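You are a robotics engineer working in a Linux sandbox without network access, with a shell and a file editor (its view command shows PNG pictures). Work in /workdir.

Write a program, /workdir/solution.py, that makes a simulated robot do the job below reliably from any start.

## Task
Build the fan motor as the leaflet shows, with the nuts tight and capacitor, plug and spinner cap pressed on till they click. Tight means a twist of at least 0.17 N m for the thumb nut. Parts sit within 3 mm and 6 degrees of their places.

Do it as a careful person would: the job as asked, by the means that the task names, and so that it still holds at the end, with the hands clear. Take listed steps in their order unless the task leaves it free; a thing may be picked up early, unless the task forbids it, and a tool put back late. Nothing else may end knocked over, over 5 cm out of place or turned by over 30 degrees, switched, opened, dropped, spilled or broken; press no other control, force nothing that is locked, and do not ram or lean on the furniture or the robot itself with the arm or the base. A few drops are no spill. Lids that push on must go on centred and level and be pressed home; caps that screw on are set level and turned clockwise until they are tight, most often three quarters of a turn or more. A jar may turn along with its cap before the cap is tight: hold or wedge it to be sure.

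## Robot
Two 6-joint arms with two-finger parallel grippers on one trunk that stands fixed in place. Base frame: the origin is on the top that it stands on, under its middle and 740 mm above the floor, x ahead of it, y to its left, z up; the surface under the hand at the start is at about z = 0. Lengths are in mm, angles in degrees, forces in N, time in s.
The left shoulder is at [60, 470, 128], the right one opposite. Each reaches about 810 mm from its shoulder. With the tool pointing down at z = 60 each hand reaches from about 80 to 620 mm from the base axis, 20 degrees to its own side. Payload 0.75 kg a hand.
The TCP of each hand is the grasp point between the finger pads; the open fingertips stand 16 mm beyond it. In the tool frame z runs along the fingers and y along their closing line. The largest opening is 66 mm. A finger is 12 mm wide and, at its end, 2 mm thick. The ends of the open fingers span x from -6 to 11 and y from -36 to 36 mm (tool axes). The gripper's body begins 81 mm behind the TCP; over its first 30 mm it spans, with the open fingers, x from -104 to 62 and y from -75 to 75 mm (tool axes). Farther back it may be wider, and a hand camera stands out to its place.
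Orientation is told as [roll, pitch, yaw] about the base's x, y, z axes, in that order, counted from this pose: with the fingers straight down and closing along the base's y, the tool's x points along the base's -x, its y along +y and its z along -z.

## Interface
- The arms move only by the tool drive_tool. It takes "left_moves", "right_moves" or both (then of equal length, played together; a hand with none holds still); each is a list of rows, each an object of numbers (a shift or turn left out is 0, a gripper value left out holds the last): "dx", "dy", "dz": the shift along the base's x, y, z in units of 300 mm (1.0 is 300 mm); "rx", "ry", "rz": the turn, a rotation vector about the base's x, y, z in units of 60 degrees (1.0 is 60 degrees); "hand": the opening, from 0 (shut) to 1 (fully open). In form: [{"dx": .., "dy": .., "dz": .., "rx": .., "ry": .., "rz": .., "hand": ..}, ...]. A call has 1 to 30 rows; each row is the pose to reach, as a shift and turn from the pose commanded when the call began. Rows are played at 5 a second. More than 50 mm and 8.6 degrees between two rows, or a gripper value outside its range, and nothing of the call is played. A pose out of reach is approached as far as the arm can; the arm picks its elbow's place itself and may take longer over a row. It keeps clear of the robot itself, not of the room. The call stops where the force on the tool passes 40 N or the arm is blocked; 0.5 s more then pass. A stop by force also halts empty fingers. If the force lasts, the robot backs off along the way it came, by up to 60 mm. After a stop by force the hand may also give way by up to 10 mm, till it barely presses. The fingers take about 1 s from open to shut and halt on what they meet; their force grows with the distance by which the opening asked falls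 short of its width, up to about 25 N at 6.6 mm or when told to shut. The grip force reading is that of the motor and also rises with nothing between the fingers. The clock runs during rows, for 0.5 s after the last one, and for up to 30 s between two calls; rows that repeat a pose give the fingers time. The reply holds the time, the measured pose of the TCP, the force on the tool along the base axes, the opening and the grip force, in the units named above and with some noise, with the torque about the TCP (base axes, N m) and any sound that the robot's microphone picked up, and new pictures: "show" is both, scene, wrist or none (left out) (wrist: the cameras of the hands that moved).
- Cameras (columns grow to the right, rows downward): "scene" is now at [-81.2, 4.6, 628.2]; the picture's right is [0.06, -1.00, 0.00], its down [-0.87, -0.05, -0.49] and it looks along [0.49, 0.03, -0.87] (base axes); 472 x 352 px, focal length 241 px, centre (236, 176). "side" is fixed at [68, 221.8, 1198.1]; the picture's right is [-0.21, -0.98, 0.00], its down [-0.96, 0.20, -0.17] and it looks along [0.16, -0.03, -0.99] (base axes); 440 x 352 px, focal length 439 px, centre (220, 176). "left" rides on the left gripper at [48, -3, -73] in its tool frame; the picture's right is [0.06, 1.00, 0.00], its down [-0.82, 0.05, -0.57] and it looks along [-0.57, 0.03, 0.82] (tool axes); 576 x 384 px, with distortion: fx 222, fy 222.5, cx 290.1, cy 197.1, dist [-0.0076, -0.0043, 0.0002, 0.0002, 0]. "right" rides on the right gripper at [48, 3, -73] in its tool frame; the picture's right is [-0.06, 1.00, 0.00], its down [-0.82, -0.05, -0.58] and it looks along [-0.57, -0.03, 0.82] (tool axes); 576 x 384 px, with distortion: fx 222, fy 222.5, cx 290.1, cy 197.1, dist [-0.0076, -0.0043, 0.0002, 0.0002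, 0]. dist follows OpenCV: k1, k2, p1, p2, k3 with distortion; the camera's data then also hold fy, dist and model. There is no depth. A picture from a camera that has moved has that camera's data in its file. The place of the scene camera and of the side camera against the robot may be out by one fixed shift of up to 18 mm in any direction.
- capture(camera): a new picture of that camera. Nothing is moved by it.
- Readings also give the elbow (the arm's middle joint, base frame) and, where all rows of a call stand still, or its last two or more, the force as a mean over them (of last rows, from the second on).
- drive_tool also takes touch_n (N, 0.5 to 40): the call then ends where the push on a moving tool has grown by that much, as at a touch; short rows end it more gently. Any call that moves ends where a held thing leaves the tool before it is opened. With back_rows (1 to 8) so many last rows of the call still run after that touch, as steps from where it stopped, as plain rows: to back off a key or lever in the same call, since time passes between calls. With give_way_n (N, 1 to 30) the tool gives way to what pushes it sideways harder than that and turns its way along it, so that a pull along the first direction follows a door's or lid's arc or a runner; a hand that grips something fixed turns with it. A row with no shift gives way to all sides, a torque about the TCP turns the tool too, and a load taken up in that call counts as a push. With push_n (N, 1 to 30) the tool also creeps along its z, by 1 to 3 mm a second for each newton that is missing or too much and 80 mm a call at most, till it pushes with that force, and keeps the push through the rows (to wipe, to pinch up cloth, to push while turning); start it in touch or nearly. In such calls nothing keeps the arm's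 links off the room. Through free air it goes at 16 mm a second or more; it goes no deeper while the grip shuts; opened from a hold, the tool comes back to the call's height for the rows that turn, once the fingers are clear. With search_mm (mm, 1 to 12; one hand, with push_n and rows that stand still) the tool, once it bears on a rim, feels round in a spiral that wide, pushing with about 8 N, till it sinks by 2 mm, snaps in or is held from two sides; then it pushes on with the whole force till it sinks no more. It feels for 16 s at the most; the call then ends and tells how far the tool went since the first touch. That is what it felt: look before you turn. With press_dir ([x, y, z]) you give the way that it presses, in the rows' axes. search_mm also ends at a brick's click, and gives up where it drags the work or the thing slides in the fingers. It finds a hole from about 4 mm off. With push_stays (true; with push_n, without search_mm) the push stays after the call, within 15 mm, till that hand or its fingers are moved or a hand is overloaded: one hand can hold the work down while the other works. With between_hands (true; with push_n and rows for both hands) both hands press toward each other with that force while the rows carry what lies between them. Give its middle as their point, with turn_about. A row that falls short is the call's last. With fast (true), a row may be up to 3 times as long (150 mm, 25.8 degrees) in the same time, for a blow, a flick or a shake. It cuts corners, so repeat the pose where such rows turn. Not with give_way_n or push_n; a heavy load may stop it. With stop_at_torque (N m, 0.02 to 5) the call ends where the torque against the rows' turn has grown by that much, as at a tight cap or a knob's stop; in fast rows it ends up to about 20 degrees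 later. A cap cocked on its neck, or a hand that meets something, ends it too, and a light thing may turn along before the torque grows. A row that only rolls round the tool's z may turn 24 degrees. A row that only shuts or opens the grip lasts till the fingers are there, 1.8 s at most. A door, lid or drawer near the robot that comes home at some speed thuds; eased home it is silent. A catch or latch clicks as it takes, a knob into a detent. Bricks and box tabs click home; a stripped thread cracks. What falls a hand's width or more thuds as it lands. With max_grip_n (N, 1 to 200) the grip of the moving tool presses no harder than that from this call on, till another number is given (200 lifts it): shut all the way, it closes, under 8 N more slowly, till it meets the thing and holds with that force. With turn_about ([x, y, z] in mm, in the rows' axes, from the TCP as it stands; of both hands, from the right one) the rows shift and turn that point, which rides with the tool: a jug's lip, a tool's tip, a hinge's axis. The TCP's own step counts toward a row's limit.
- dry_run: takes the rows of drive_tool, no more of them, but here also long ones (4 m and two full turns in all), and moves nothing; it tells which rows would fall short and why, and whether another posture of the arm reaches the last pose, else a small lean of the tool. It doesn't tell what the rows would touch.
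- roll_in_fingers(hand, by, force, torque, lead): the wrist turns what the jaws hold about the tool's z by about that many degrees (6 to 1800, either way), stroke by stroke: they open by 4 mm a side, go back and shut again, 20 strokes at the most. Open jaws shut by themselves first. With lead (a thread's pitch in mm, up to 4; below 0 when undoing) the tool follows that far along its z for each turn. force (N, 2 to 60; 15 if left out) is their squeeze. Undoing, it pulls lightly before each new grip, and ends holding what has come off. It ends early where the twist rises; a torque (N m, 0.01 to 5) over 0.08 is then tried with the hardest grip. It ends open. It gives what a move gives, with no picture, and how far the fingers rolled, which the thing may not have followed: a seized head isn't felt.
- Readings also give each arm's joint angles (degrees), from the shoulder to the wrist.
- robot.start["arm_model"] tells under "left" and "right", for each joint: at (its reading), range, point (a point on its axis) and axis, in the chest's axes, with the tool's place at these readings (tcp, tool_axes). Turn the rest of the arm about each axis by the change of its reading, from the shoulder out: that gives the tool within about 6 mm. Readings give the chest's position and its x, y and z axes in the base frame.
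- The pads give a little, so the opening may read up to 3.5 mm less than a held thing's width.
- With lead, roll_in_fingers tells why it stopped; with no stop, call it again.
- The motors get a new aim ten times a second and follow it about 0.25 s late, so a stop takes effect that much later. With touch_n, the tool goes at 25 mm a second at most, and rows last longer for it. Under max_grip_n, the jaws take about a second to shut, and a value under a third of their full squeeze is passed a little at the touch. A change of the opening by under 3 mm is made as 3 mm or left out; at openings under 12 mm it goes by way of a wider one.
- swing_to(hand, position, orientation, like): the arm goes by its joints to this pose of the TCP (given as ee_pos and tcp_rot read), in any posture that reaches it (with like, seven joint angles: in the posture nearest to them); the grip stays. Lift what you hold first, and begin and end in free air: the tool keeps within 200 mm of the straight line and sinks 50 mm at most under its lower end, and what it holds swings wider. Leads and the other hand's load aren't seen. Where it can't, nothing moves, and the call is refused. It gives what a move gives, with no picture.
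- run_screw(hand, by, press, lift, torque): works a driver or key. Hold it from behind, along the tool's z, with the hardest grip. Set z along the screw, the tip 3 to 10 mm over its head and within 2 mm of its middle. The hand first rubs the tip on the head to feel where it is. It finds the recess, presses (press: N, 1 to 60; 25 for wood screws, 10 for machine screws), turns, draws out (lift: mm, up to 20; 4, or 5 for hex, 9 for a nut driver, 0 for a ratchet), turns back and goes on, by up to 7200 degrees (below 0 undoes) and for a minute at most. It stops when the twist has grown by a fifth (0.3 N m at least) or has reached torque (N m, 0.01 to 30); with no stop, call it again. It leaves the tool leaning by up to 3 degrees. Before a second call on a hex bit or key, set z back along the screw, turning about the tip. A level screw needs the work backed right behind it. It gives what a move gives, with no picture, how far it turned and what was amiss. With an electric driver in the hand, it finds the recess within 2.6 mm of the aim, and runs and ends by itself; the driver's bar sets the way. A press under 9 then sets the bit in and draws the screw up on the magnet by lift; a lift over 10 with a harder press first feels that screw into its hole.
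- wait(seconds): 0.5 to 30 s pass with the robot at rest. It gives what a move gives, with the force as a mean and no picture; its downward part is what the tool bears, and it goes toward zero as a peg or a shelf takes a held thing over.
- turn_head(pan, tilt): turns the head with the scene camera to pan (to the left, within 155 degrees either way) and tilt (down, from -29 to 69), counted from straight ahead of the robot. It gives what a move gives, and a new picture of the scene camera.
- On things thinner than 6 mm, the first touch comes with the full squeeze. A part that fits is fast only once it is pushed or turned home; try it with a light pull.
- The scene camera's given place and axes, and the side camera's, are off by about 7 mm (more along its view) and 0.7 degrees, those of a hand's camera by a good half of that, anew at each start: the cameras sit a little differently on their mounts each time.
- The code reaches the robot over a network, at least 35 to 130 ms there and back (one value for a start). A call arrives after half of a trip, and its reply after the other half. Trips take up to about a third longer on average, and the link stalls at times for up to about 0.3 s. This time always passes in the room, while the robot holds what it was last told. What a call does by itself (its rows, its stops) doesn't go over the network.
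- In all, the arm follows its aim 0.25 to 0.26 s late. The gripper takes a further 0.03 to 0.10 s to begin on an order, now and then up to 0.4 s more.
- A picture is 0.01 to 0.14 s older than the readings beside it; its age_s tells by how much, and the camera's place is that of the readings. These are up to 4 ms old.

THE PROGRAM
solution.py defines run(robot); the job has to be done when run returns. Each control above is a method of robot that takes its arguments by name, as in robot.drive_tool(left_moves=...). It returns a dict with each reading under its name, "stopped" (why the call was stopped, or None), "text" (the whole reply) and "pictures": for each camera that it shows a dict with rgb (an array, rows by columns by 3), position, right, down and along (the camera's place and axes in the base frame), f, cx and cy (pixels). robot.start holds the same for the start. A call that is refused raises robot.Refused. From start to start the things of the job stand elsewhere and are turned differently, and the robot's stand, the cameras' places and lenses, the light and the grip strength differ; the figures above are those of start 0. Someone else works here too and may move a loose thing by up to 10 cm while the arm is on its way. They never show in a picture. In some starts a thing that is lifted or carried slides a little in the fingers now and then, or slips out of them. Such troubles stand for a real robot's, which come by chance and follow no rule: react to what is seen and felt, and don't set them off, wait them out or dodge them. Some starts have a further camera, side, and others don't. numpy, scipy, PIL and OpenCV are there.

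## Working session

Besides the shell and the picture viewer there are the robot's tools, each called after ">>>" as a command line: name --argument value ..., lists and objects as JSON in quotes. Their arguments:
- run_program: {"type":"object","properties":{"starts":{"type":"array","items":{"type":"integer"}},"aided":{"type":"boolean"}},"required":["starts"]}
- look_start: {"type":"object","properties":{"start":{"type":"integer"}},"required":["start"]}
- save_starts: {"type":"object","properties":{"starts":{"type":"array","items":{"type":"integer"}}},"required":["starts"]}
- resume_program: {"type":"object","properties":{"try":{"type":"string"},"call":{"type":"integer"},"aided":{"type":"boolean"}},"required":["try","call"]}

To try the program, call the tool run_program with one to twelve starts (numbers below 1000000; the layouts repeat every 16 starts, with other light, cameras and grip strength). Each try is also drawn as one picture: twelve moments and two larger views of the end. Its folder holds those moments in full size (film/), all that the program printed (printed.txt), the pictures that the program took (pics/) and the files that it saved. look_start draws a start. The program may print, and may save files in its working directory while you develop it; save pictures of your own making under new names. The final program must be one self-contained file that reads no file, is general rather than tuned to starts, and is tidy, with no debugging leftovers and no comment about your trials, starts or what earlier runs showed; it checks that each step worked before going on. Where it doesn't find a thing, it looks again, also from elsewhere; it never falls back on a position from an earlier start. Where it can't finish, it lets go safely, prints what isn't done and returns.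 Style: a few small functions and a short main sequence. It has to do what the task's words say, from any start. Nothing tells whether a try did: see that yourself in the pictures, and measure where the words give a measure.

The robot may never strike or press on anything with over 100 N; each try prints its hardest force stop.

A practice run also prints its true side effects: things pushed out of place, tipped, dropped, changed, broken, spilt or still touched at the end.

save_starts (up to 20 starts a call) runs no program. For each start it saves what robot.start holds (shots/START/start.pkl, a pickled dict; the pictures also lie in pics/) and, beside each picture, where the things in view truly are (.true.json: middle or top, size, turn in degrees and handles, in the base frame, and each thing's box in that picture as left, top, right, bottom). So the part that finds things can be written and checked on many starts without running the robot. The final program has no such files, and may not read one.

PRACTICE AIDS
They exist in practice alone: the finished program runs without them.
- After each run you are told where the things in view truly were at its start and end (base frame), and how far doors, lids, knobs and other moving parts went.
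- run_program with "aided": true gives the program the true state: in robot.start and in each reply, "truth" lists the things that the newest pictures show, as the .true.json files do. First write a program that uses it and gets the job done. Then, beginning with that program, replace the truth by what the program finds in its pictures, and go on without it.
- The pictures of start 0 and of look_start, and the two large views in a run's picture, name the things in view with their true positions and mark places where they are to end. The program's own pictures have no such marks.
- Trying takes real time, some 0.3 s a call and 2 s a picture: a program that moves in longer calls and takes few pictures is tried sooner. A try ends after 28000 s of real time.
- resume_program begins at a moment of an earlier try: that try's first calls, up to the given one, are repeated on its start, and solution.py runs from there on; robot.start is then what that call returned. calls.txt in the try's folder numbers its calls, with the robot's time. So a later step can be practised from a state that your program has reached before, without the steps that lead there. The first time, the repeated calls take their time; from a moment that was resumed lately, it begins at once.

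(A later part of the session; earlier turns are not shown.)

```bash
cd /workdir; cat src/k_build.py src/l_finish.py
```

```text
# ---------------------------------------------------------------- bringing a part to its place

# A step gives the part, its place on the base, the built-in part that guides it, how far above its place it meets
# rims, below what height it counts as in, and how far the hand may lean.
Step = collections.namedtuple('Step', 'kind place guide rims slack lean', defaults=(3, 15))
STEPS = [
    Step(BEARING, shift(z=24.1), None, [4], 5.5, 0),
    Step(YOKE, shift(z=40.1), None, [67.9]),
    *[Step(kind, turn(Z, angle) @ shift(32.6, 0, 28.6), YOKE, [37.5, 26.1], lean=8)
      for kind, angle in ((RED_POLE, 90), (RED_POLE, 270), (YELLOW_POLE, 0), (YELLOW_POLE, 180))],
    Step(ROTOR, shift(z=24.1), BEARING, [42, 28.8, 9], 4.5),
    Step(SPACER, shift(z=70.1), ROTOR, [96, 46.6]),
    Step(BEARING, shift(z=84.1), ROTOR, [82, 32.6]),
    Step(SHIELD, shift(z=66.1), None, [41.9], 2),
    *[Step(NUT, quarter @ shift(STUD, STUD, 97.2), None, [10.8], 7.5, 8) for quarter in QUARTERS],
    Step(PLUG, shift(0, 85, 24.1), None, [9], 7.5, 8),
    Step(CAPACITOR, shift(0, -85, 24.1), None, [8.5], 7, 8),
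    Step(COLLAR, shift(z=116.7), None, [49.4]),
    Step(IMPELLER, shift(z=126.7), None, [39.4]),
    Step(CAP, shift(z=154.2), None, [11.9], 7, 8),
]
# Where to try a part, along the tool's x and y from where its place is seen. The camera is least sure along x.
PECKS = ((0, 0), (-1.1, 0), (1.1, 0), (-0.5, 0.8), (-0.5, -0.8), (-2, 0), (0, 0), (2, 0), (0.5, 1.2), (0.5, -1.2))


def drift(bench, view):
    """The small move that takes the motor from where it is kept to where this view shows it."""
    base = bench.fixed[BASE]
    others = [(kind, at) for kind, at in view.hand + bench.near(base[:3, 3]) if kind is not BASE]
    fitted = fit(BASE, [view], base, stiffness(0.7, 0.18, lever=view.at[:3, 3] - base[:3, 3]), others)
    log('   base share %.2f len %.0f' % (fitted.share, fitted.length), difference(fitted.at, base) * DEG)
    dump(view, [(BASE, fitted.at)], 'base', others)
    return fitted.at @ inverse(base)


def beside(bench, part, view, moved):
    """What may hide a built-in part in a view that shows the motor moved by so much."""
    return view.hand + [(kind, moved @ at) for kind, at in bench.near(part.middle, part)]


def place_of(bench, step):
    """Where a step's part belongs, going by how its guide sits."""
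    guide = next((part for part in bench.built if part.kind is step.guide), None)
    if not guide:
        return bench.fixed[BASE] @ step.place
    nominal = bench.fixed[BASE] @ next(other.place for other in STEPS if other.kind is step.guide)
    leaning = onto(Z, guide.at[:3, 2]) if step.guide is ROTOR else np.eye(4)
    foot = np.r_[guide.at[:2, 3], nominal[2, 3]]
    return shift(*foot) @ leaning @ shift(*-nominal[:3, 3]) @ bench.fixed[BASE] @ step.place


def over(arm, place, height):
    """The tool's pose that has the part in the hand so far above a place."""
    return place @ shift(z=height) @ inverse(arm.load.at)


def height_over(arm, place):
    return (inverse(place) @ arm.tool @ arm.load.at)[2, 3]


def sight(bench, step, view):
    """Measures the hold, the motor and the guide in one view, and gives the step's place as that view has it."""
    check_hold(bench, bench.left, view)
    moved = drift(bench, view)
    for guide in [part for part in bench.built if part.kind is step.guide is not BEARING]:
        seen = fit(guide.kind, [view], moved @ guide.at, stiffness(0.3, 0.4), beside(bench, guide, view, moved))
        log('   guide', guide.kind.name, 'share %.2f len %.0f' % (seen.share, seen.length), difference(seen.at, moved @ guide.at) * DEG, 'lean %.1f' % angle_between(seen.at[:3, 2], moved[:3, 2]), off_truth(apply(seen.at, guide.kind.middle)))
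        dump(view, [(guide.kind, seen.at)], 'guide', beside(bench, guide, view, moved))
        guide.at = inverse(moved) @ seen.at
    return moved @ place_of(bench, step)


def aim(bench, step):
    """Brings the part in the left hand over its place, turned as suits the arm best, and gives that place."""
    arm, place, height = bench.left, place_of(bench, step), max(step.rims[0], 78 * (step.kind is SHIELD)) + 12
    tools = place @ step.kind.alike @ inverse(arm.load.at)
    spare = arm.solve(shift(z=height + 3) @ tools)[1]
    awkward = costs(arm, tools, arm.gap + 8, bench.relief()).clip(0, 50) + (10 - spare).clip(0) / 5 + 20 * tools[:, 2, 2]
    arm.load.at = arm.load.at @ inverse(step.kind.alike[awkward.argmin()])
    for _ in range(3):
        goal = over(arm, place, height)
        place = sight(bench, step, bench.look(arm, goal))
        if np.linalg.norm((over(arm, place, height) - goal)[:3, 3]) < 2:
            break
    return place


def dip(arm, place, rim):
    """Lowers the part in the hand a little past a rim by the shoulder alone, whose moves scatter least and press
    lightly. Tells whether the part got past."""
    ready = arm.chain(arm.dipped(arm.solve(over(arm, place, rim))[0], -3))[0]
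    if not arm.feel(ready):
        arm.trim(ready, arm.load.at[:3, 3], 0.45)
        log('  over rim', rim, off_place(arm, place))
        arm.drive([arm.dipped(arm.joints, height_over(arm, place) - rim + 7)], 10, True)
    log('  dipped', rim, off_place(arm, place))
    return height_over(arm, place) < rim - 2


def sink(arm, place, slack):
    """Lowers the part in the hand along its guide, till it is in or stops twice in one place."""
    last = np.inf
    while slack < height_over(arm, place) < last - 1.5:
        aside, last = (inverse(place) @ arm.tool @ arm.load.at)[:2, 3], height_over(arm, place)
        arm.touch(over(arm, place @ shift(*aside * 0.6), -6), 8, 15)
        log('  sunk', off_place(arm, place))


def lower(bench, step):
    """Lowers the part in the left hand to its place, as far as it goes once it is past the rims, and gives that
    place. Where it bears on a rim, it is lifted and tried again a little aside."""
    arm, place, rims = bench.left, aim(bench, step), step.rims
    for peck in PECKS:
        aside = shift(*arm.tool[:2, :2] @ peck) @ place
        if all(dip(arm, aside, rim) for rim in rims):
            sink(arm, aside, step.slack)
        height = height_over(arm, place)
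        rims = [rim for rim in step.rims if rim < height + 5]
        log(' PECK', step.kind.name, peck, 'height %.1f' % height, 'IN' if height < step.slack or not rims else 'blocked %.1f' % (height - rims[0]))
        if height < step.slack or not rims:
            return place
        arm.move(shift(z=max(rims[0] - height, 0) + 7) @ arm.tool, speed=30, show='wrist')
        place = sight(bench, step, seen_by(arm))
    arm.move(shift(z=step.rims[0] + 15 - height_over(arm, place)) @ arm.tool, speed=40)
    raise Mishap(f'the {step.kind.name} would not go in')


# ---------------------------------------------------------------- making a part sit

CLICKING = PLUG, CAPACITOR, CAP


def fingertips_at(tool, spot, middle=PADS[0]):
    """A tool pose, shifted so that its fingertips come to a spot."""
    return shift(*spot - apply(tool, np.array([middle, 0, TIP]))) @ tool


def press(arm, goal, forces):
    """Pushes toward a tool pose, harder each time, till something clicks."""
    for force in forces:
        if not arm.clicked:
            arm.touch(goal, force, 8)
            log('  pressed', force, 'short by %.1f' % (arm.tool - goal)[2, 3], 'push', arm.push, arm.reply.get('heard'))


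def tamp(arm, part, place, hold, width):
    """Pushes a part down with the fingertips, above where they held it. Gives its height over its place as felt."""
    top = np.r_[apply(hold, PADS)[:2], part.kind.corners[:, 2].max()]
    above = fingertips_at(arm.tool, apply(part.at, top + 5 * Z))
    home = shift(z=apply(place, top)[2] - apply(part.at, top + 5 * Z)[2]) @ above
    arm.grip(2 if part.kind in (ROTOR, CAP) else max(width - 7, 12.5 * (part.kind is SPACER)))
    if not arm.feel(above):
        arm.trim(above, PADS, 0.6)
    arm.clicked = False
    press(arm, shift(z=-10) @ home, (22, 30) if part.kind in CLICKING else (6, 6))
    log('  TAMPED %.1f' % (arm.tool - home)[2, 3])
    return (arm.tool - home)[2, 3]


def square_up(bench, place):
    """Closes the fingers on a bearing that lies on the rim of its seat, across their last grip, to centre it."""
    arm = bench.left
    tools = np.array([fingertips_at(place @ quarter @ FINGERS_DOWN, apply(place, 6 * Z)) for quarter in QUARTERS])
    goal = tools[np.argmin(costs(arm, tools, 40, bench.relief()).clip(0, 50) + 60 * np.abs(tools[:, :, 1] @ arm.tool[:, 1]).round())]
    goal = drift(bench, bench.look(arm, goal @ shift(z=-APPROACH), opening=40)) @ goal
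    if not arm.feel(goal):
        arm.trim(goal, PADS, 0.35)
        arm.grip(27)
    log('  SQUARED', difference(inverse(goal) @ arm.tool, np.eye(4)) * DEG, 'gap %.1f' % arm.gap)


def round_nut(arm, place, height):
    """The tool's pose, turned as it is, with the fingertips beside a nut and so far above its foot."""
    return fingertips_at(onto(arm.tool[:3, 2], -place[:3, 2]) @ arm.tool, apply(place, height * Z), 0.5)


def take_nut(arm, place, angle, height, opening):
    """Takes a new hold on a nut, with the wrist at an angle. The hand rolls high, where it clears the rotor's shaft."""
    arm.grip(33)
    arm.trim(round_nut(arm, place, 10), PADS, 2.5)
    arm.roll(angle)
    arm.trim(round_nut(arm, place, height), PADS, 0.8)
    arm.grip(opening)
    log('   gripped', (arm.tool - round_nut(arm, place, height))[:3, 3], 'gap %.1f force %.1f' % (arm.gap, arm.reply['left_finger_force']), arm.reply['left_wrist_torque'], arm.reply['left_ft_force'])


def tighten(arm, place):
    """Twists a nut with a deep, hard grip across the way to the shaft; tells whether it came tight."""
    x, y = (inverse(place) @ arm.tool)[:2, 0]
    take_nut(arm, place, (arm.joints[5] - np.degrees(np.arctan2(y, x)) + 160) % 180 - 90, 6, 0)
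    tight = arm.roll(arm.joints[5] - 45, 10, stop_at_torque=0.19) and 'torque' in arm.reply['stopped']
    log('  ROLLED slow', apply(inverse(place) @ arm.tool, [0.5, 0, TIP]), 'roll %.1f gap %.1f' % (arm.joints[5], arm.gap), arm.reply['left_wrist_torque'], arm.reply['left_ft_force'], arm.reply.get('heard'), off_truth(apply(place, NUT.middle)))
    if tight:
        arm.roll(arm.joints[5] - 16, 10, stop_at_torque=0.27)
        log('  ROLLED more', apply(inverse(place) @ arm.tool, [0.5, 0, TIP]), 'roll %.1f gap %.1f' % (arm.joints[5], arm.gap), arm.reply['left_wrist_torque'], arm.reply['left_ft_force'], arm.reply.get('heard'), off_truth(apply(place, NUT.middle)))
    return tight


def screw_on(arm, place):
    """Runs a nut down its stud in long strokes of the wrist with a light grip; tells whether it came tight."""
    arm.grip(33)
    arm.roll(160)
    if arm.feel(round_nut(arm, place, 10)):
        return False
    for _ in range(10):
        take_nut(arm, place, 160, 10, 18.7)
        down = arm.roll(-160, stop_at_torque=0.08)
        log('  ROLLED fast', apply(inverse(place) @ arm.tool, [0.5, 0, TIP]), 'roll %.1f gap %.1f' % (arm.joints[5], arm.gap), arm.reply['left_wrist_torque'], arm.reply['left_ft_force'], arm.reply.get('heard'), off_truth(apply(place, NUT.middle)))
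        if down and (tighten(arm, place) or tighten(arm, place)):
            return True
    return False


def misfit(part, place):
    """How far a part is from its place: mm to the side, mm in height, and degrees of tilt."""
    x, y, z = (inverse(place) @ part.at)[:3, 3]
    return np.array([np.hypot(x, y), abs(z), angle_between(part.at[:3, 2], place[:3, 2])])


def sits(part, place):
    return part.quality > 0.4 and all(misfit(part, place) < (2, 2.5, 4.5))


def inspect(bench, step, view, height):
    """A step's part as a view shows it, at its place or hung up above it, and how that view has the motor moved.
    A part that is threaded on the shaft or a stud can only be off in height."""
    moved, place, threaded = drift(bench, view), place_of(bench, step), step.place[2, 3] > 70
    others, place = beside(bench, Part(step.kind, place), view, moved), moved @ place
    seated = stiffness((0.4, 0.4, 3), (0.7, 0.7, 5)) if threaded or step.kind is ROTOR else stiffness((2, 2, 0.3), 4)
    parts = [track(step.kind, view, place, seated, others, 1.5, 4)]
    if not sits(parts[0], place) or height > 3:
        for z in (height, *step.rims):
            parts.append(track(step.kind, view, place @ shift(z=z), seated if threaded else stiffness((2, 2, 1.5), 5), others))
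    part = max(parts, key=lambda part: part.quality + 0.05 * (part is parts[0]))
    log(' SEEN', step.kind.name, 'released at %.1f' % height, np.array([p.quality for p in parts]), difference(inverse(place) @ part.at, np.eye(4)) * DEG, 'sits' if sits(part, place) else 'OFF', off_truth(part.middle))
    dump(view, [(step.kind, part.at)], 'built', others)
    return part, moved


def finish(bench, step, hold, width):
    """Lets go of a part that was lowered to its place, and works on it till it is seen to sit there, or heard or
    felt to where that is surer, and is fast if it has to be. A part that won't is left as a loose one."""
    arm, kind, place = bench.left, step.kind, place_of(bench, step)
    opening = roomy(arm, place @ hold, width + np.array([5, 9, 14]), bench.relief())
    height = (inverse(place) @ arm.tool @ inverse(hold))[2, 3]
    done = arm.clicked if kind in CLICKING else kind not in (ROTOR, NUT)
    for tries in range(4, -1, -1):
        part, moved = inspect(bench, step, let_go(arm, opening), height)
        kept = Part(kind, inverse(moved) @ part.at, part.quality)
        if done and (kind in (ROTOR, *CLICKING) or sits(kept, place)):
            bench.built.append(kept if sits(kept, place) else Part(kind, place))
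            return
        if not tries or part.quality < 0.4 or height < -5 or any(misfit(kept, place) > (5, 100, 14)):
            break
        if kind is NUT:
            done, height = screw_on(arm, moved @ place), 0
        elif step is STEPS[0]:
            square_up(bench, place)
        else:
            height = tamp(arm, part, moved @ place, hold, width)
            done = arm.clicked if kind in CLICKING else kind is not ROTOR or abs(height) < 3
    if kind is NUT and not tries:
        raise Unfinished('a thumb nut does not come tight')
    if kept.quality > LIKELY:
        bench.loose.append(kept)
    raise Mishap(f'the {kind.name} does not sit in its place', kept.middle)


def build(bench, step):
    arm = bench.left
    fetch(bench, step.kind, place_of(bench, step), step.lean)
    part, width, arm.clicked = arm.load, arm.gap + 2, False
    try:
        place = lower(bench, step)
        if step.kind in CLICKING:
            press(arm, over(arm, place, -12), (14, 22))
    except Mishap as mishap:
        log('  mishap', mishap)
        if arm.load or not Part(part.kind, arm.tool @ part.at).overlaps(Part(part.kind, place_of(bench, step))):
            raise
    finish(bench, step, inverse(part.at), width)


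# ---------------------------------------------------------------- the job

def prepare(bench, number):
    """Before a step, moves away the parts that the motor would be in the way of by the time they are needed."""
    base = bench.fixed[BASE]
    for part in [part for part in bench.loose if np.linalg.norm((part.middle - base[:3, 3])[:2]) < 170 and part.kind.radius < 40]:
        needed = max(n for n, step in enumerate(STEPS) if step.kind is part.kind)
        relief = bench.relief(but=part)
        reliefs = [relief, Relief([(step.kind, base @ step.place) for step in STEPS[number:needed]], relief.heights)]
        now, later = (min(pick_costs(arm, part.kind, part.at, heights)[0].min() for arm in bench.arms) for heights in reliefs)
        if later > now + 3.5:
            plan = min(moving_plans(bench, part, relief), key=lambda plan: plan.cost)
            if np.isfinite(plan.cost):
                carry_out(bench, plan)


def empty_hands(bench):
    for arm in bench.arms:
        if arm.load:
            put_down(bench, arm)


def persist(bench, job, *arguments, tries=9):
    """Does a job. After a mishap it empties the hands, looks for what went missing and begins again."""
    mishap = None
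    for _ in range(tries):
        try:
            if mishap and mishap.spot is not None and bench.missing():
                bench.search(mishap.spot * [1, 1, 0])
            empty_hands(bench)
            return job(bench, *arguments)
        except Mishap as latest:
            log('MISHAP', latest, latest.spot)
            mishap = latest
    raise Unfinished(str(mishap))


def clear_away(bench):
    bench.go(bench.working, PARKED[bench.working.side])
```

```bash
cd /workdir; cat src/d_arm.py src/j_handle.py
```

```text
# ---------------------------------------------------------------- arms

UPPER_ARM, FOREARM, WRIST_TO_TCP = np.array([59.55, 0, 300]), 300.0, 199.7
JOINT_RANGES = np.array([(-170, 170), (-100, 67), (16, 174), (-150, 150), (10, 123), (-172, 172)])
# Degrees that each joint sags for a mm of lever of the elbow, the wrist, the tool and a load of 1 kg, and degrees
# that it trails unloaded.
SAG = np.array([(0, 0, 0, 0), (7, 14, 11, 20), (0, 11, 3, 11), (0, 0, 21, 50), (0, 0, 21, 50), (0, 0, 0, 0)]) / 1e4
FRICTION = np.array([0.18, 0.42, 0.25, 0.18, 0.2, 0.25])
SHOULDER = np.eye(6)[1]
FINGERS_DOWN = pose(np.diag([-1.0, 1, -1]))


def read_pose(reply, side):
    angles = Rotation.from_euler('xyz', reply[side + '_tcp_rot'], degrees=True)
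    return pose(angles.as_matrix(), reply[side + '_ee_pos']) @ FINGERS_DOWN


def camera_pose(picture):
    u, _, v = np.linalg.svd(np.transpose([picture['right'], picture['down'], picture['along']]))
    return pose(u @ v, picture['position'])


class Arm:
    """One arm. Its joints sag under their commands and trail them as they move, so the commands lead by as much."""

    def __init__(self, robot, side):
        self.robot, self.side, self.sign = robot, side, 1 if side == 'left' else -1
        self.shoulder = np.add(robot.start['arm_model'][side]['point'][1], robot.start['chest position']).round()
        self.offsets, self.white, self.clicked = np.zeros(6), None, False
        self.load, self.held_gap, self.fetched_from, self.shunned = None, 0, None, []
        self.note(robot.start)
        self.lead = self.lead_for(self.joints, 0)
        self.mount = inverse(self.tool) @ camera_pose(robot.start['pictures'][side])

    def note(self, reply):
        self.reply = reply
        self.joints = self.solve(read_pose(reply, self.side))[0] + self.offsets
        self.gap = reply[self.side + '_finger_gap']
        self.push = reply[self.side + '_ft_force'][2]
        self.clicked |= any(sound in reply.get('heard', '') for sound in ('click', 'snap'))

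    @property
    def tool(self):
        return self.chain(self.joints)[0]

    def chain(self, joints):
        """The tool's pose at these joint angles, and a point and a direction of each joint's axis."""
        axes = (-self.sign * Z, Y, Y, -self.sign * X, Y, -self.sign * X)
        links = (0 * X, UPPER_ARM, FOREARM * X, 0 * X, 0 * X, WRIST_TO_TCP * X)
        frame, points, directions = shift(*self.shoulder), [], []
        for angle, axis, link in zip(joints - np.array([0, 0, 90, 0, 0, 0]), axes, links):
            points.append(frame[:3, 3])
            directions.append(frame[:3, :3] @ axis)
            frame = frame @ turn(axis, angle) @ shift(*link)
        return frame @ turn(Y, 90), np.array(points), np.array(directions)

    def solve(self, tools):
        """The joint angles for one tool pose or a stack of them, and how many degrees of range each has to spare."""
        x, y, z = np.moveaxis(tools[..., :3, 3] - WRIST_TO_TCP * tools[..., :3, 2] - self.shoulder, -1, 0)
        upper, kink = np.linalg.norm(UPPER_ARM), np.arctan2(UPPER_ARM[0], UPPER_ARM[2])
        bend = np.arccos(np.clip((x * x + y * y + z * z - upper ** 2 - FOREARM ** 2) / (2 * upper * FOREARM), -1, 1))
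        lean = np.arctan2(np.hypot(x, y), z) - np.arctan2(FOREARM * np.sin(bend), upper + FOREARM * np.cos(bend))
        heading = np.arctan2(y, x)
        forearm = Rotation.from_euler('yz', np.stack([lean + bend - np.pi / 2, heading], -1).reshape(-1, 2))
        m = np.swapaxes(forearm.as_matrix(), 1, 2).reshape(tools[..., :3, :3].shape) @ tools[..., :3, :3]
        joints = np.degrees(np.stack([
            -self.sign * heading, lean - kink, bend + kink, -self.sign * np.arctan2(m[..., 1, 2], -m[..., 2, 2]),
            np.arccos(m[..., 0, 2].clip(-1, 1)), -self.sign * np.arctan2(m[..., 0, 1], -m[..., 0, 0])], -1))
        return joints, np.minimum(joints - JOINT_RANGES[:, 0], JOINT_RANGES[:, 1] - joints).min(axis=-1)

    def line(self, goal, joints):
        """Joint angles along the straight line to a tool pose, from where these joint angles put the tool."""
        start = self.chain(joints)[0]
        step = difference(goal, start)
        count = int(max(np.linalg.norm(step[:3]) / 20, np.degrees(np.linalg.norm(step[3:])) / 8)) + 1
        path = self.solve(np.array([nudged(start, step * n / count) for n in range(1, count + 1)]))[0]
        return list(np.unwrap(np.r_[[joints], path], period=360, axis=0)[1:])

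    def lead_for(self, joints, ways):
        """How far the command lies from these joint angles while each joint moves up (1) or down (-1) or rests (0)."""
        tool, pivots, axes = self.chain(joints)
        load, mass = (apply(tool, self.load.middle), self.load.kind.mass) if self.load else (tool[:3, 3], 0)
        levers = np.cross(axes[:, None], np.array([pivots[2], pivots[3], tool[:3, 3], load]) - pivots[:, None]) @ -Z
        sag = (SAG * levers) @ [1, 1, 1, mass]
        return ways * (FRICTION + 0.45 * np.abs(sag)) - sag

    def within_friction(self, factor):
        return self.lead.clip(self.lead_for(self.joints, -factor), self.lead_for(self.joints, factor))

    def commands(self, path, speed):
        """Joint commands that take the joints along a path at up to so many mm a second, and the way that each
        joint moves last. The first command only takes up the friction."""
        result, ways = [], np.zeros(6)
        for last, joints in zip([self.joints, *path], path):
            turned = np.where(np.abs(joints - last) > 0.05, np.sign(joints - last), ways)
            if not result or np.any(turned != ways):
                result.append(last + self.lead_for(last, 0.7 * turned))
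            ways, gone = turned, difference(self.chain(joints)[0], self.chain(last)[0])
            count = int(max(np.linalg.norm(gone[:3]) / (speed / 5), np.degrees(np.linalg.norm(gone[3:])) / 7.5)) + 1
            result += list(np.linspace(result[-1], joints + self.lead_for(joints, ways), count + 1)[1:])
        return result, ways

    def send(self, commands, opening=None, **options):
        """One call that plays joint commands, or none; tells whether it was stopped."""
        poses = [self.chain(joints - self.offsets)[0] for joints in [self.joints + self.lead, *commands]]
        steps = [difference(goal, poses[0]) / np.repeat([300, np.pi / 3], 3) for goal in poses[1:]]
        rows = [dict(zip(('dx', 'dy', 'dz', 'rx', 'ry', 'rz'), step.tolist())) for step in steps] or [{}, {}]
        if opening is not None:
            rows = [dict(row, hand=min(opening / 66, 1)) for row in rows]
        command = commands[-1] if len(commands) else self.joints + self.lead
        try:
            self.note(self.robot.drive_tool(**{self.side + '_moves': rows}, **options))
        except self.robot.Refused as refusal:
            raise Mishap(f'a move was refused ({refusal})')
        self.lead, stopped = command - self.joints, self.reply['stopped']
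        if stopped:
            self.lead = self.lead_for(self.joints, -0.7 * SHOULDER) * ('the measured one' not in stopped)
        if self.load and self.gap < self.held_gap - 3:
            load, self.load = self.load, None
            raise Mishap(f'the {load.kind.name} slipped out of the fingers', apply(self.tool, load.middle))
        return bool(stopped)

    def drive(self, path, speed=200, touching=False, show='none', **options):
        """Takes the joints along a path and tells whether they were stopped. A move through free air also shows how
        far the commands truly lead."""
        (commands, ways), chunk = self.commands(path, speed), 22
        if 'touch_n' in options:
            self.send([commands.pop(0)])
        commands += commands[-1:] * (show != 'none')
        for first in range(0, len(commands), chunk):
            if self.send(commands[first:first + chunk], show=show if first + chunk >= len(commands) else 'none', **options):
                return True
        if not touching:
            self.lead += np.where(ways, 0.6 * (self.lead_for(self.joints, ways) - self.lead), 0)
            self.lead = self.within_friction(1.4)
        return False

    def move(self, goal, **options):
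        """A straight line to a tool pose."""
        return self.drive(self.line(goal, self.joints), **options)

    def touch(self, goal, force=10, speed=25):
        """A straight line to a tool pose that ends where the hand bears on something; tells whether it does."""
        return self.move(goal, touching=True, touch_n=force, speed=speed)

    def feel(self, goal):
        """Like touch, but a touch only counts if it comes twice in one place, as friction feels much the same."""
        for _ in range(4):
            before = self.tool
            if not self.touch(goal):
                return False
            if np.linalg.norm((self.tool - before)[:3, 3]) < 2.5:
                break
        return True

    def roll(self, angle, speed=115, **options):
        """Turns the last joint alone to an angle, at so many degrees a second; tells whether it was stopped."""
        start = self.joints + self.within_friction(1)
        return self.send(np.linspace(start, np.r_[start[:5], angle], int(abs(angle - start[5]) / (speed / 5)) + 2), **options)

    def grip(self, opening, **options):
        self.send([], opening, **options)

    def trim(self, goal, point, tolerance, tries=3):
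        """Works off what friction leaves of the way to a tool pose, as seen at a point in the tool's axes. Small
        errors go by the shoulder and the wrist alone, whose moves scatter least."""
        used, scale = [1, 3, 4, 5], np.array([1, 1, 1, 50])
        for number in range(tries):
            tool, pivots, axes = self.chain(self.joints)
            here = apply(tool, point)
            slopes = twist(pivots, axes, here)[[0, 1, 2, 5]][:, used] * scale[:, None]
            step = np.linalg.solve(slopes, np.r_[apply(goal, point) - here, difference(goal, tool)[5]] * scale)
            sizes = np.abs(step) * np.linalg.norm(slopes, axis=0)
            needed = sizes > np.maximum(tolerance * (1 + number / 4), [1, 0, 0, 0])
            log('    trim off', apply(goal, point) - here, 'tilt', difference(goal, tool)[3:] * 57.3, 'lead', self.lead - self.lead_for(self.joints, 0), 'push', self.push)
            if not needed.any():
                return
            if sizes[1:3].max() > 2.5:
                self.move(goal, speed=40)
            else:
                self.drive([self.joints + np.degrees(step * needed) @ np.eye(6)[used]])

    def dipped(self, joints, mm):
        """The joint angles at which a turn of the shoulder alone has lowered the tool by so many mm."""
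        return joints + SHOULDER * np.degrees(mm / np.linalg.norm((self.chain(joints)[0][:3, 3] - self.shoulder)[:2]))


# ---------------------------------------------------------------- picking up and putting down

SPARE_OPENINGS = np.array([SPARE_OPENING, 15, 22])


def swung(degrees, slide=0):
    """In the tool's axes, a turn about the line between the finger pads, and a slide along the fingers."""
    return shift(*PADS + slide * Z) @ turn(Y, degrees) @ shift(*-PADS)


def pick_costs(arm, kind, at, relief):
    """What it costs to take a part with each of its grips, and the pose, among those that look alike, to take it at."""
    grips = GRIPS[kind]
    table = costs(arm, (at @ kind.alike)[:, None] @ grips.holds, grips.widths + SPARE_OPENING, relief)
    return table.min(axis=0) + grips.costs, at @ kind.alike[table.argmin(axis=0)]


def best_put(bench, arm, kind, holds, widths, extras, relief, near):
    """The best way to set a part down for the left hand from one of these holds, each with its extra cost: the
    whole cost, the hold's number and the part's pose. If it is laid on its side, standing it up is part of the cost."""
    def best(places, onward):
        table = costs(arm, places[:, None] @ holds, widths + SPARE_OPENING, relief) + onward[:, None] + extras
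        place, hold = np.unravel_index(table.argmin(), table.shape)
        return table.min(), hold, places[place]

    rests, upright = resting(kind)
    spots, onward = free_spots({arm, bench.left}, relief, np.linalg.norm(apply(rests[0], kind.hull)[:, :2], axis=1).max(), near)
    places, onward = (spots[:, None] @ YAWS).reshape(-1, 1, 4, 4) @ rests, onward.repeat(len(YAWS))[:, None]
    stood = best(places[:, upright].reshape(-1, 4, 4), onward.repeat(upright.sum()))
    grips = Grips(*(column[GRIPS[kind].halfway] for column in GRIPS[kind]))
    if stood[0] < extras.min() + 5.5 or not len(grips.holds):
        return stood
    tables = np.array([costs(other, places[:, :, None] @ grips.holds, grips.widths + SPARE_OPENING, relief) for other in bench.arms])
    standing = (tables + onward[..., None])[:, :, upright].min(axis=(1, 2), keepdims=True) + grips.costs
    onward = onward + 4 + (tables + standing).min(axis=(0, 3))
    kept = np.isfinite(onward) & ~upright & (relief.settle(kind, places)[..., 2, 3] < places[..., 2, 3] + 0.5)
    return min(stood, best(places[kept], onward[kept]), key=lambda put: put[0]) if kept.any() else stood


def refit(bench, part, view):
    """Updates a loose part from a close view; a part that doesn't show there is lost."""
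    def tracked(at):
        rested = ground.settle(part.kind, at, 2 * part.leans)
        prior = stiffness((3, 3, mm), (degrees, degrees, 6), lever=at[:3, :3] @ part.kind.middle)
        return track(part.kind, view, rested if abs((rested - at)[2, 3]) < 3.5 else at, prior, bench.near(part.middle, part))

    ground, (mm, degrees) = bench.ground(), (1, 3) if part.leans else (0.5, 0.5)
    seen, *twins = [tracked(part.at @ twin) for twin in [np.eye(4), *part.kind.twins]]
    log('   refit', part.kind.name, 'q %.2f' % seen.quality, np.array([twin.quality for twin in twins]), difference(seen.at, part.at) * DEG)
    dump(view, [(part.kind, seen.at)], 'refit')
    twin = max(twins, key=lambda twin: twin.quality, default=seen)
    if twin.quality > max(seen.quality + 0.04, LIKELY):
        part.at = twin.at
        raise Mishap(f'the {part.kind.name} lies the other way round')
    if seen.quality < 0.42:
        bench.loose.remove(part)
        raise Mishap(f'the {part.kind.name} is no longer where it was', part.middle)
    part.at = seen.at


def check_hold(bench, arm, view):
    """Measures how the part lies in the fingers, where it may have swung or slid: a little or, failing that, far.
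    The rotor, when it is seen along its shaft, shows too little of its depth and must be tried at many angles."""
    load, endwise = arm.load, arm.load.kind is ROTOR and arm.gap < 15
    expected, slides = view.tool @ load.at, (0, -3.5, 3.5, -7, 7)
    prior = stiffness((1.5, 0.4, 0.1 if endwise else 1), (3, 5, 1.5), view.tool, apply(view.tool, PADS) - expected[:3, 3])
    foot = apply(expected, load.kind.hull)[:, 2].min()
    others = view.hand[:2] + [(kind, at) for kind, at in bench.near(expected[:3, 3]) if apply(at, kind.hull)[:, 2].max() > foot]
    stages = (((np.arange(-12, 13, 1.5), (0,)), ((0, -6, 6), (6, -6, -12, -20))) if endwise else
              (((0, -10, 10), slides), ((-22, 22, -36, 36), slides)))
    fits = []
    for stage in stages:
        for degrees, slide in itertools.product(*stage):
            fitted = fit(load.kind, [view], view.tool @ swung(degrees, slide) @ load.at, prior, others, masked=False)
            fits.append((fitted.share * (1 - min(0.2, degrees ** 2 / 700 + abs(slide) / 20)), fitted))
        best = max(fits, key=lambda pair: pair[0])[1]
        if best.share > 0.3:
            break
    log('   hold', load.kind.name, 'gap %.1f len %.0f' % (arm.gap, best.length), np.array([best.share]), difference(inverse(view.tool) @ best.at, load.at) * DEG, off_truth(apply(best.at, load.kind.middle)))
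    dump(view, [(load.kind, best.at)], 'hold', others)
    if best.share > 0.2:
        load.at = inverse(view.tool) @ best.at


def pick(bench, arm, part, hold, width):
    """Takes a loose part, with the tool at a pose given in the part's axes, and lifts it."""
    opening = roomy(arm, part.at @ hold, width + SPARE_OPENINGS, bench.relief(but=part))
    for _ in range(3):
        before = part.middle
        refit(bench, part, bench.look(arm, part.at @ hold @ shift(z=-APPROACH), opening=opening))
        if np.linalg.norm(part.middle - before) < 4:
            break
    goal = part.at @ hold
    if not arm.feel(goal):
        arm.trim(goal, PADS, 0.9)
    log('   at grip', difference(inverse(goal) @ arm.tool, np.eye(4)) * DEG, 'push', arm.push)
    if np.linalg.norm((arm.tool - goal)[:3, 3]) < 4:
        arm.grip(0)
    log('   gripped gap %.1f (width %.1f) force %.1f' % (arm.gap, width, arm.reply[arm.side + '_finger_force']))
    if not 0.82 * width - 4 < arm.gap < width + 2:
        arm.shunned.append(goal)
        let_go(arm, opening)
        bench.loose.remove(part)
        raise Mishap(f'the fingers missed the {part.kind.name}', part.middle)
    bench.loose.remove(part)
    at = inverse(arm.tool) @ part.at
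    arm.load, arm.held_gap, arm.fetched_from = Part(part.kind, shift(y=-apply(at @ hold, PADS)[1]) @ at), arm.gap, part.at
    arm.move(shift(z=35) @ arm.tool, speed=60, show='wrist')
    check_hold(bench, arm, seen_by(arm))


def let_go(arm, opening):
    """Opens the hand and draws it back; gives the view from there."""
    arm.load = None
    arm.grip(max(opening, arm.gap))
    arm.move(arm.tool @ shift(z=-APPROACH), speed=70, show='wrist')
    return seen_by(arm)


def put_down(bench, arm):
    """Sets the part in a hand down on a free spot that the left hand reaches, or else where it came from. It may
    come down a little askew, and right itself."""
    load, width, relief, askew = arm.load, arm.gap + 2, bench.relief(), np.array([0, -3, 3, -6, 6])
    holds = np.array([inverse(load.at) @ swung(degrees) for degrees in askew])
    cost, best, place = best_put(bench, arm, load.kind, holds, width, np.abs(askew) * (0.3 + load.kind.mass), relief, arm.tool[:3, 3] * [1, 1, 0])
    place = place if np.isfinite(cost) else arm.fetched_from
    log('  put', load.kind.name, 'cost', cost, 'at', place[:3, 3], 'axis', place[:3, 2])
    set_down(bench, arm, place, swung(askew[best]), roomy(arm, place @ holds[best], width + SPARE_OPENINGS, relief))


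def set_down(bench, arm, place, swing, opening):
    load = arm.load
    check_hold(bench, arm, bench.look(arm, shift(z=18) @ place @ inverse(load.at) @ swing))
    goal = place @ inverse(load.at) @ swing
    arm.move(shift(z=5) @ goal, speed=50)
    arm.touch(shift(z=-8) @ goal, 6, 12)
    log('   down', difference(arm.tool @ load.at, place) * DEG, 'push', arm.push)
    part = Part(load.kind, shift(*(apply(arm.tool, load.middle) - apply(place, load.kind.middle))[:2]) @ place)
    bench.loose.append(part)
    refit(bench, part, let_go(arm, opening))


# A plan gives its cost, the arm, the part, the pose to take it at, the grip, and whether it can then go straight in.
Plan = collections.namedtuple('Plan', 'cost arm part at grip direct')


def moving_plans(bench, part, relief):
    """For each arm, the best way to take a part and set it down elsewhere."""
    grips = GRIPS[part.kind]
    for arm in bench.arms:
        picking, poses = pick_costs(arm, part.kind, part.at, relief)
        some = np.union1d(np.argsort(picking)[:40], np.flatnonzero(grips.halfway | (grips.leans > 125)))
        some = some[np.isfinite(picking[some])]
        if len(some):
            cost, best, _ = best_put(bench, arm, part.kind, grips.holds[some], grips.widths[some], picking[some], relief, part.middle * [1, 1, 0])
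            yield Plan(3 + cost, arm, part, poses[some[best]], some[best], False)


def best_plan(bench, parts, fitting):
    """The best way to get one of these parts nearer its place, given what it costs to fit it with each grip."""
    plans, reliefs = [], [bench.relief(but=part) for part in parts]
    for part, relief in zip(parts, reliefs):
        picking, poses = pick_costs(bench.left, part.kind, part.at, relief)
        best = np.argmin(picking + fitting)
        plans.append(Plan(picking[best] + fitting[best], bench.left, part, poses[best], best, True))
    for part, relief in zip(parts, reliefs):
        if min(plan.cost for plan in plans) > 4 + 2 * (len(plans) > len(parts)):
            plans += moving_plans(bench, part, relief)
    log(' plans', np.array([plan.cost for plan in plans]))
    return min(plans, key=lambda plan: plan.cost)


def carry_out(bench, plan):
    grips, plan.part.at = GRIPS[plan.part.kind], plan.at
    log(' plan', plan.part.kind.name, plan.part.middle, 'direct' if plan.direct else 'move', plan.arm.side, 'cost %.1f lean %.0f width %.0f tool tilt %.0f' % (plan.cost, grips.leans[plan.grip], grips.widths[plan.grip], angle_between((plan.at @ grips.holds[plan.grip])[:3, 2], -Z)))
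    pick(bench, plan.arm, plan.part, grips.holds[plan.grip], grips.widths[plan.grip])
    if not plan.direct:
        put_down(bench, plan.arm)


def fetch(bench, kind, place, lean):
    """Gets a part into the left hand, held so that it can go to its place with the hand leaning no more than so
    many degrees. A part that is out of reach or lies on its side is first set down nearer or upright."""
    grips = GRIPS[kind]
    fitting = costs(bench.left, (place @ kind.alike)[:, None] @ grips.holds, grips.widths + 7, bench.relief()).min(axis=0)
    fitting = np.where(grips.leans <= lean, fitting + grips.leans / 12, np.inf)
    log(' fitting', fitting.min(), grips.leans[fitting.argmin()], grips.widths[fitting.argmin()], grips.costs[fitting.argmin()])
    if not np.isfinite(fitting.min()):
        raise Unfinished(f'the hand has no room to fit the {kind.name}')
    for _ in range(5):
        if not any(part.kind is kind for part in bench.loose):
            bench.take_inventory()
        parts = [part for part in bench.loose if part.kind is kind]
        if not parts:
            raise Unfinished(f'no {kind.name} was found')
        parts = [part for part in parts if part.overlaps(Part(kind, place))] or parts
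        plan = best_plan(bench, parts, fitting - fitting.min())
        if not np.isfinite(plan.cost):
            bench.loose.remove(plan.part)
            raise Mishap(f'the hand has no room to take the {kind.name}', plan.part.middle)
        carry_out(bench, plan)
        if plan.direct:
            return
    raise Mishap(f'the {kind.name} could not be brought within reach')
```

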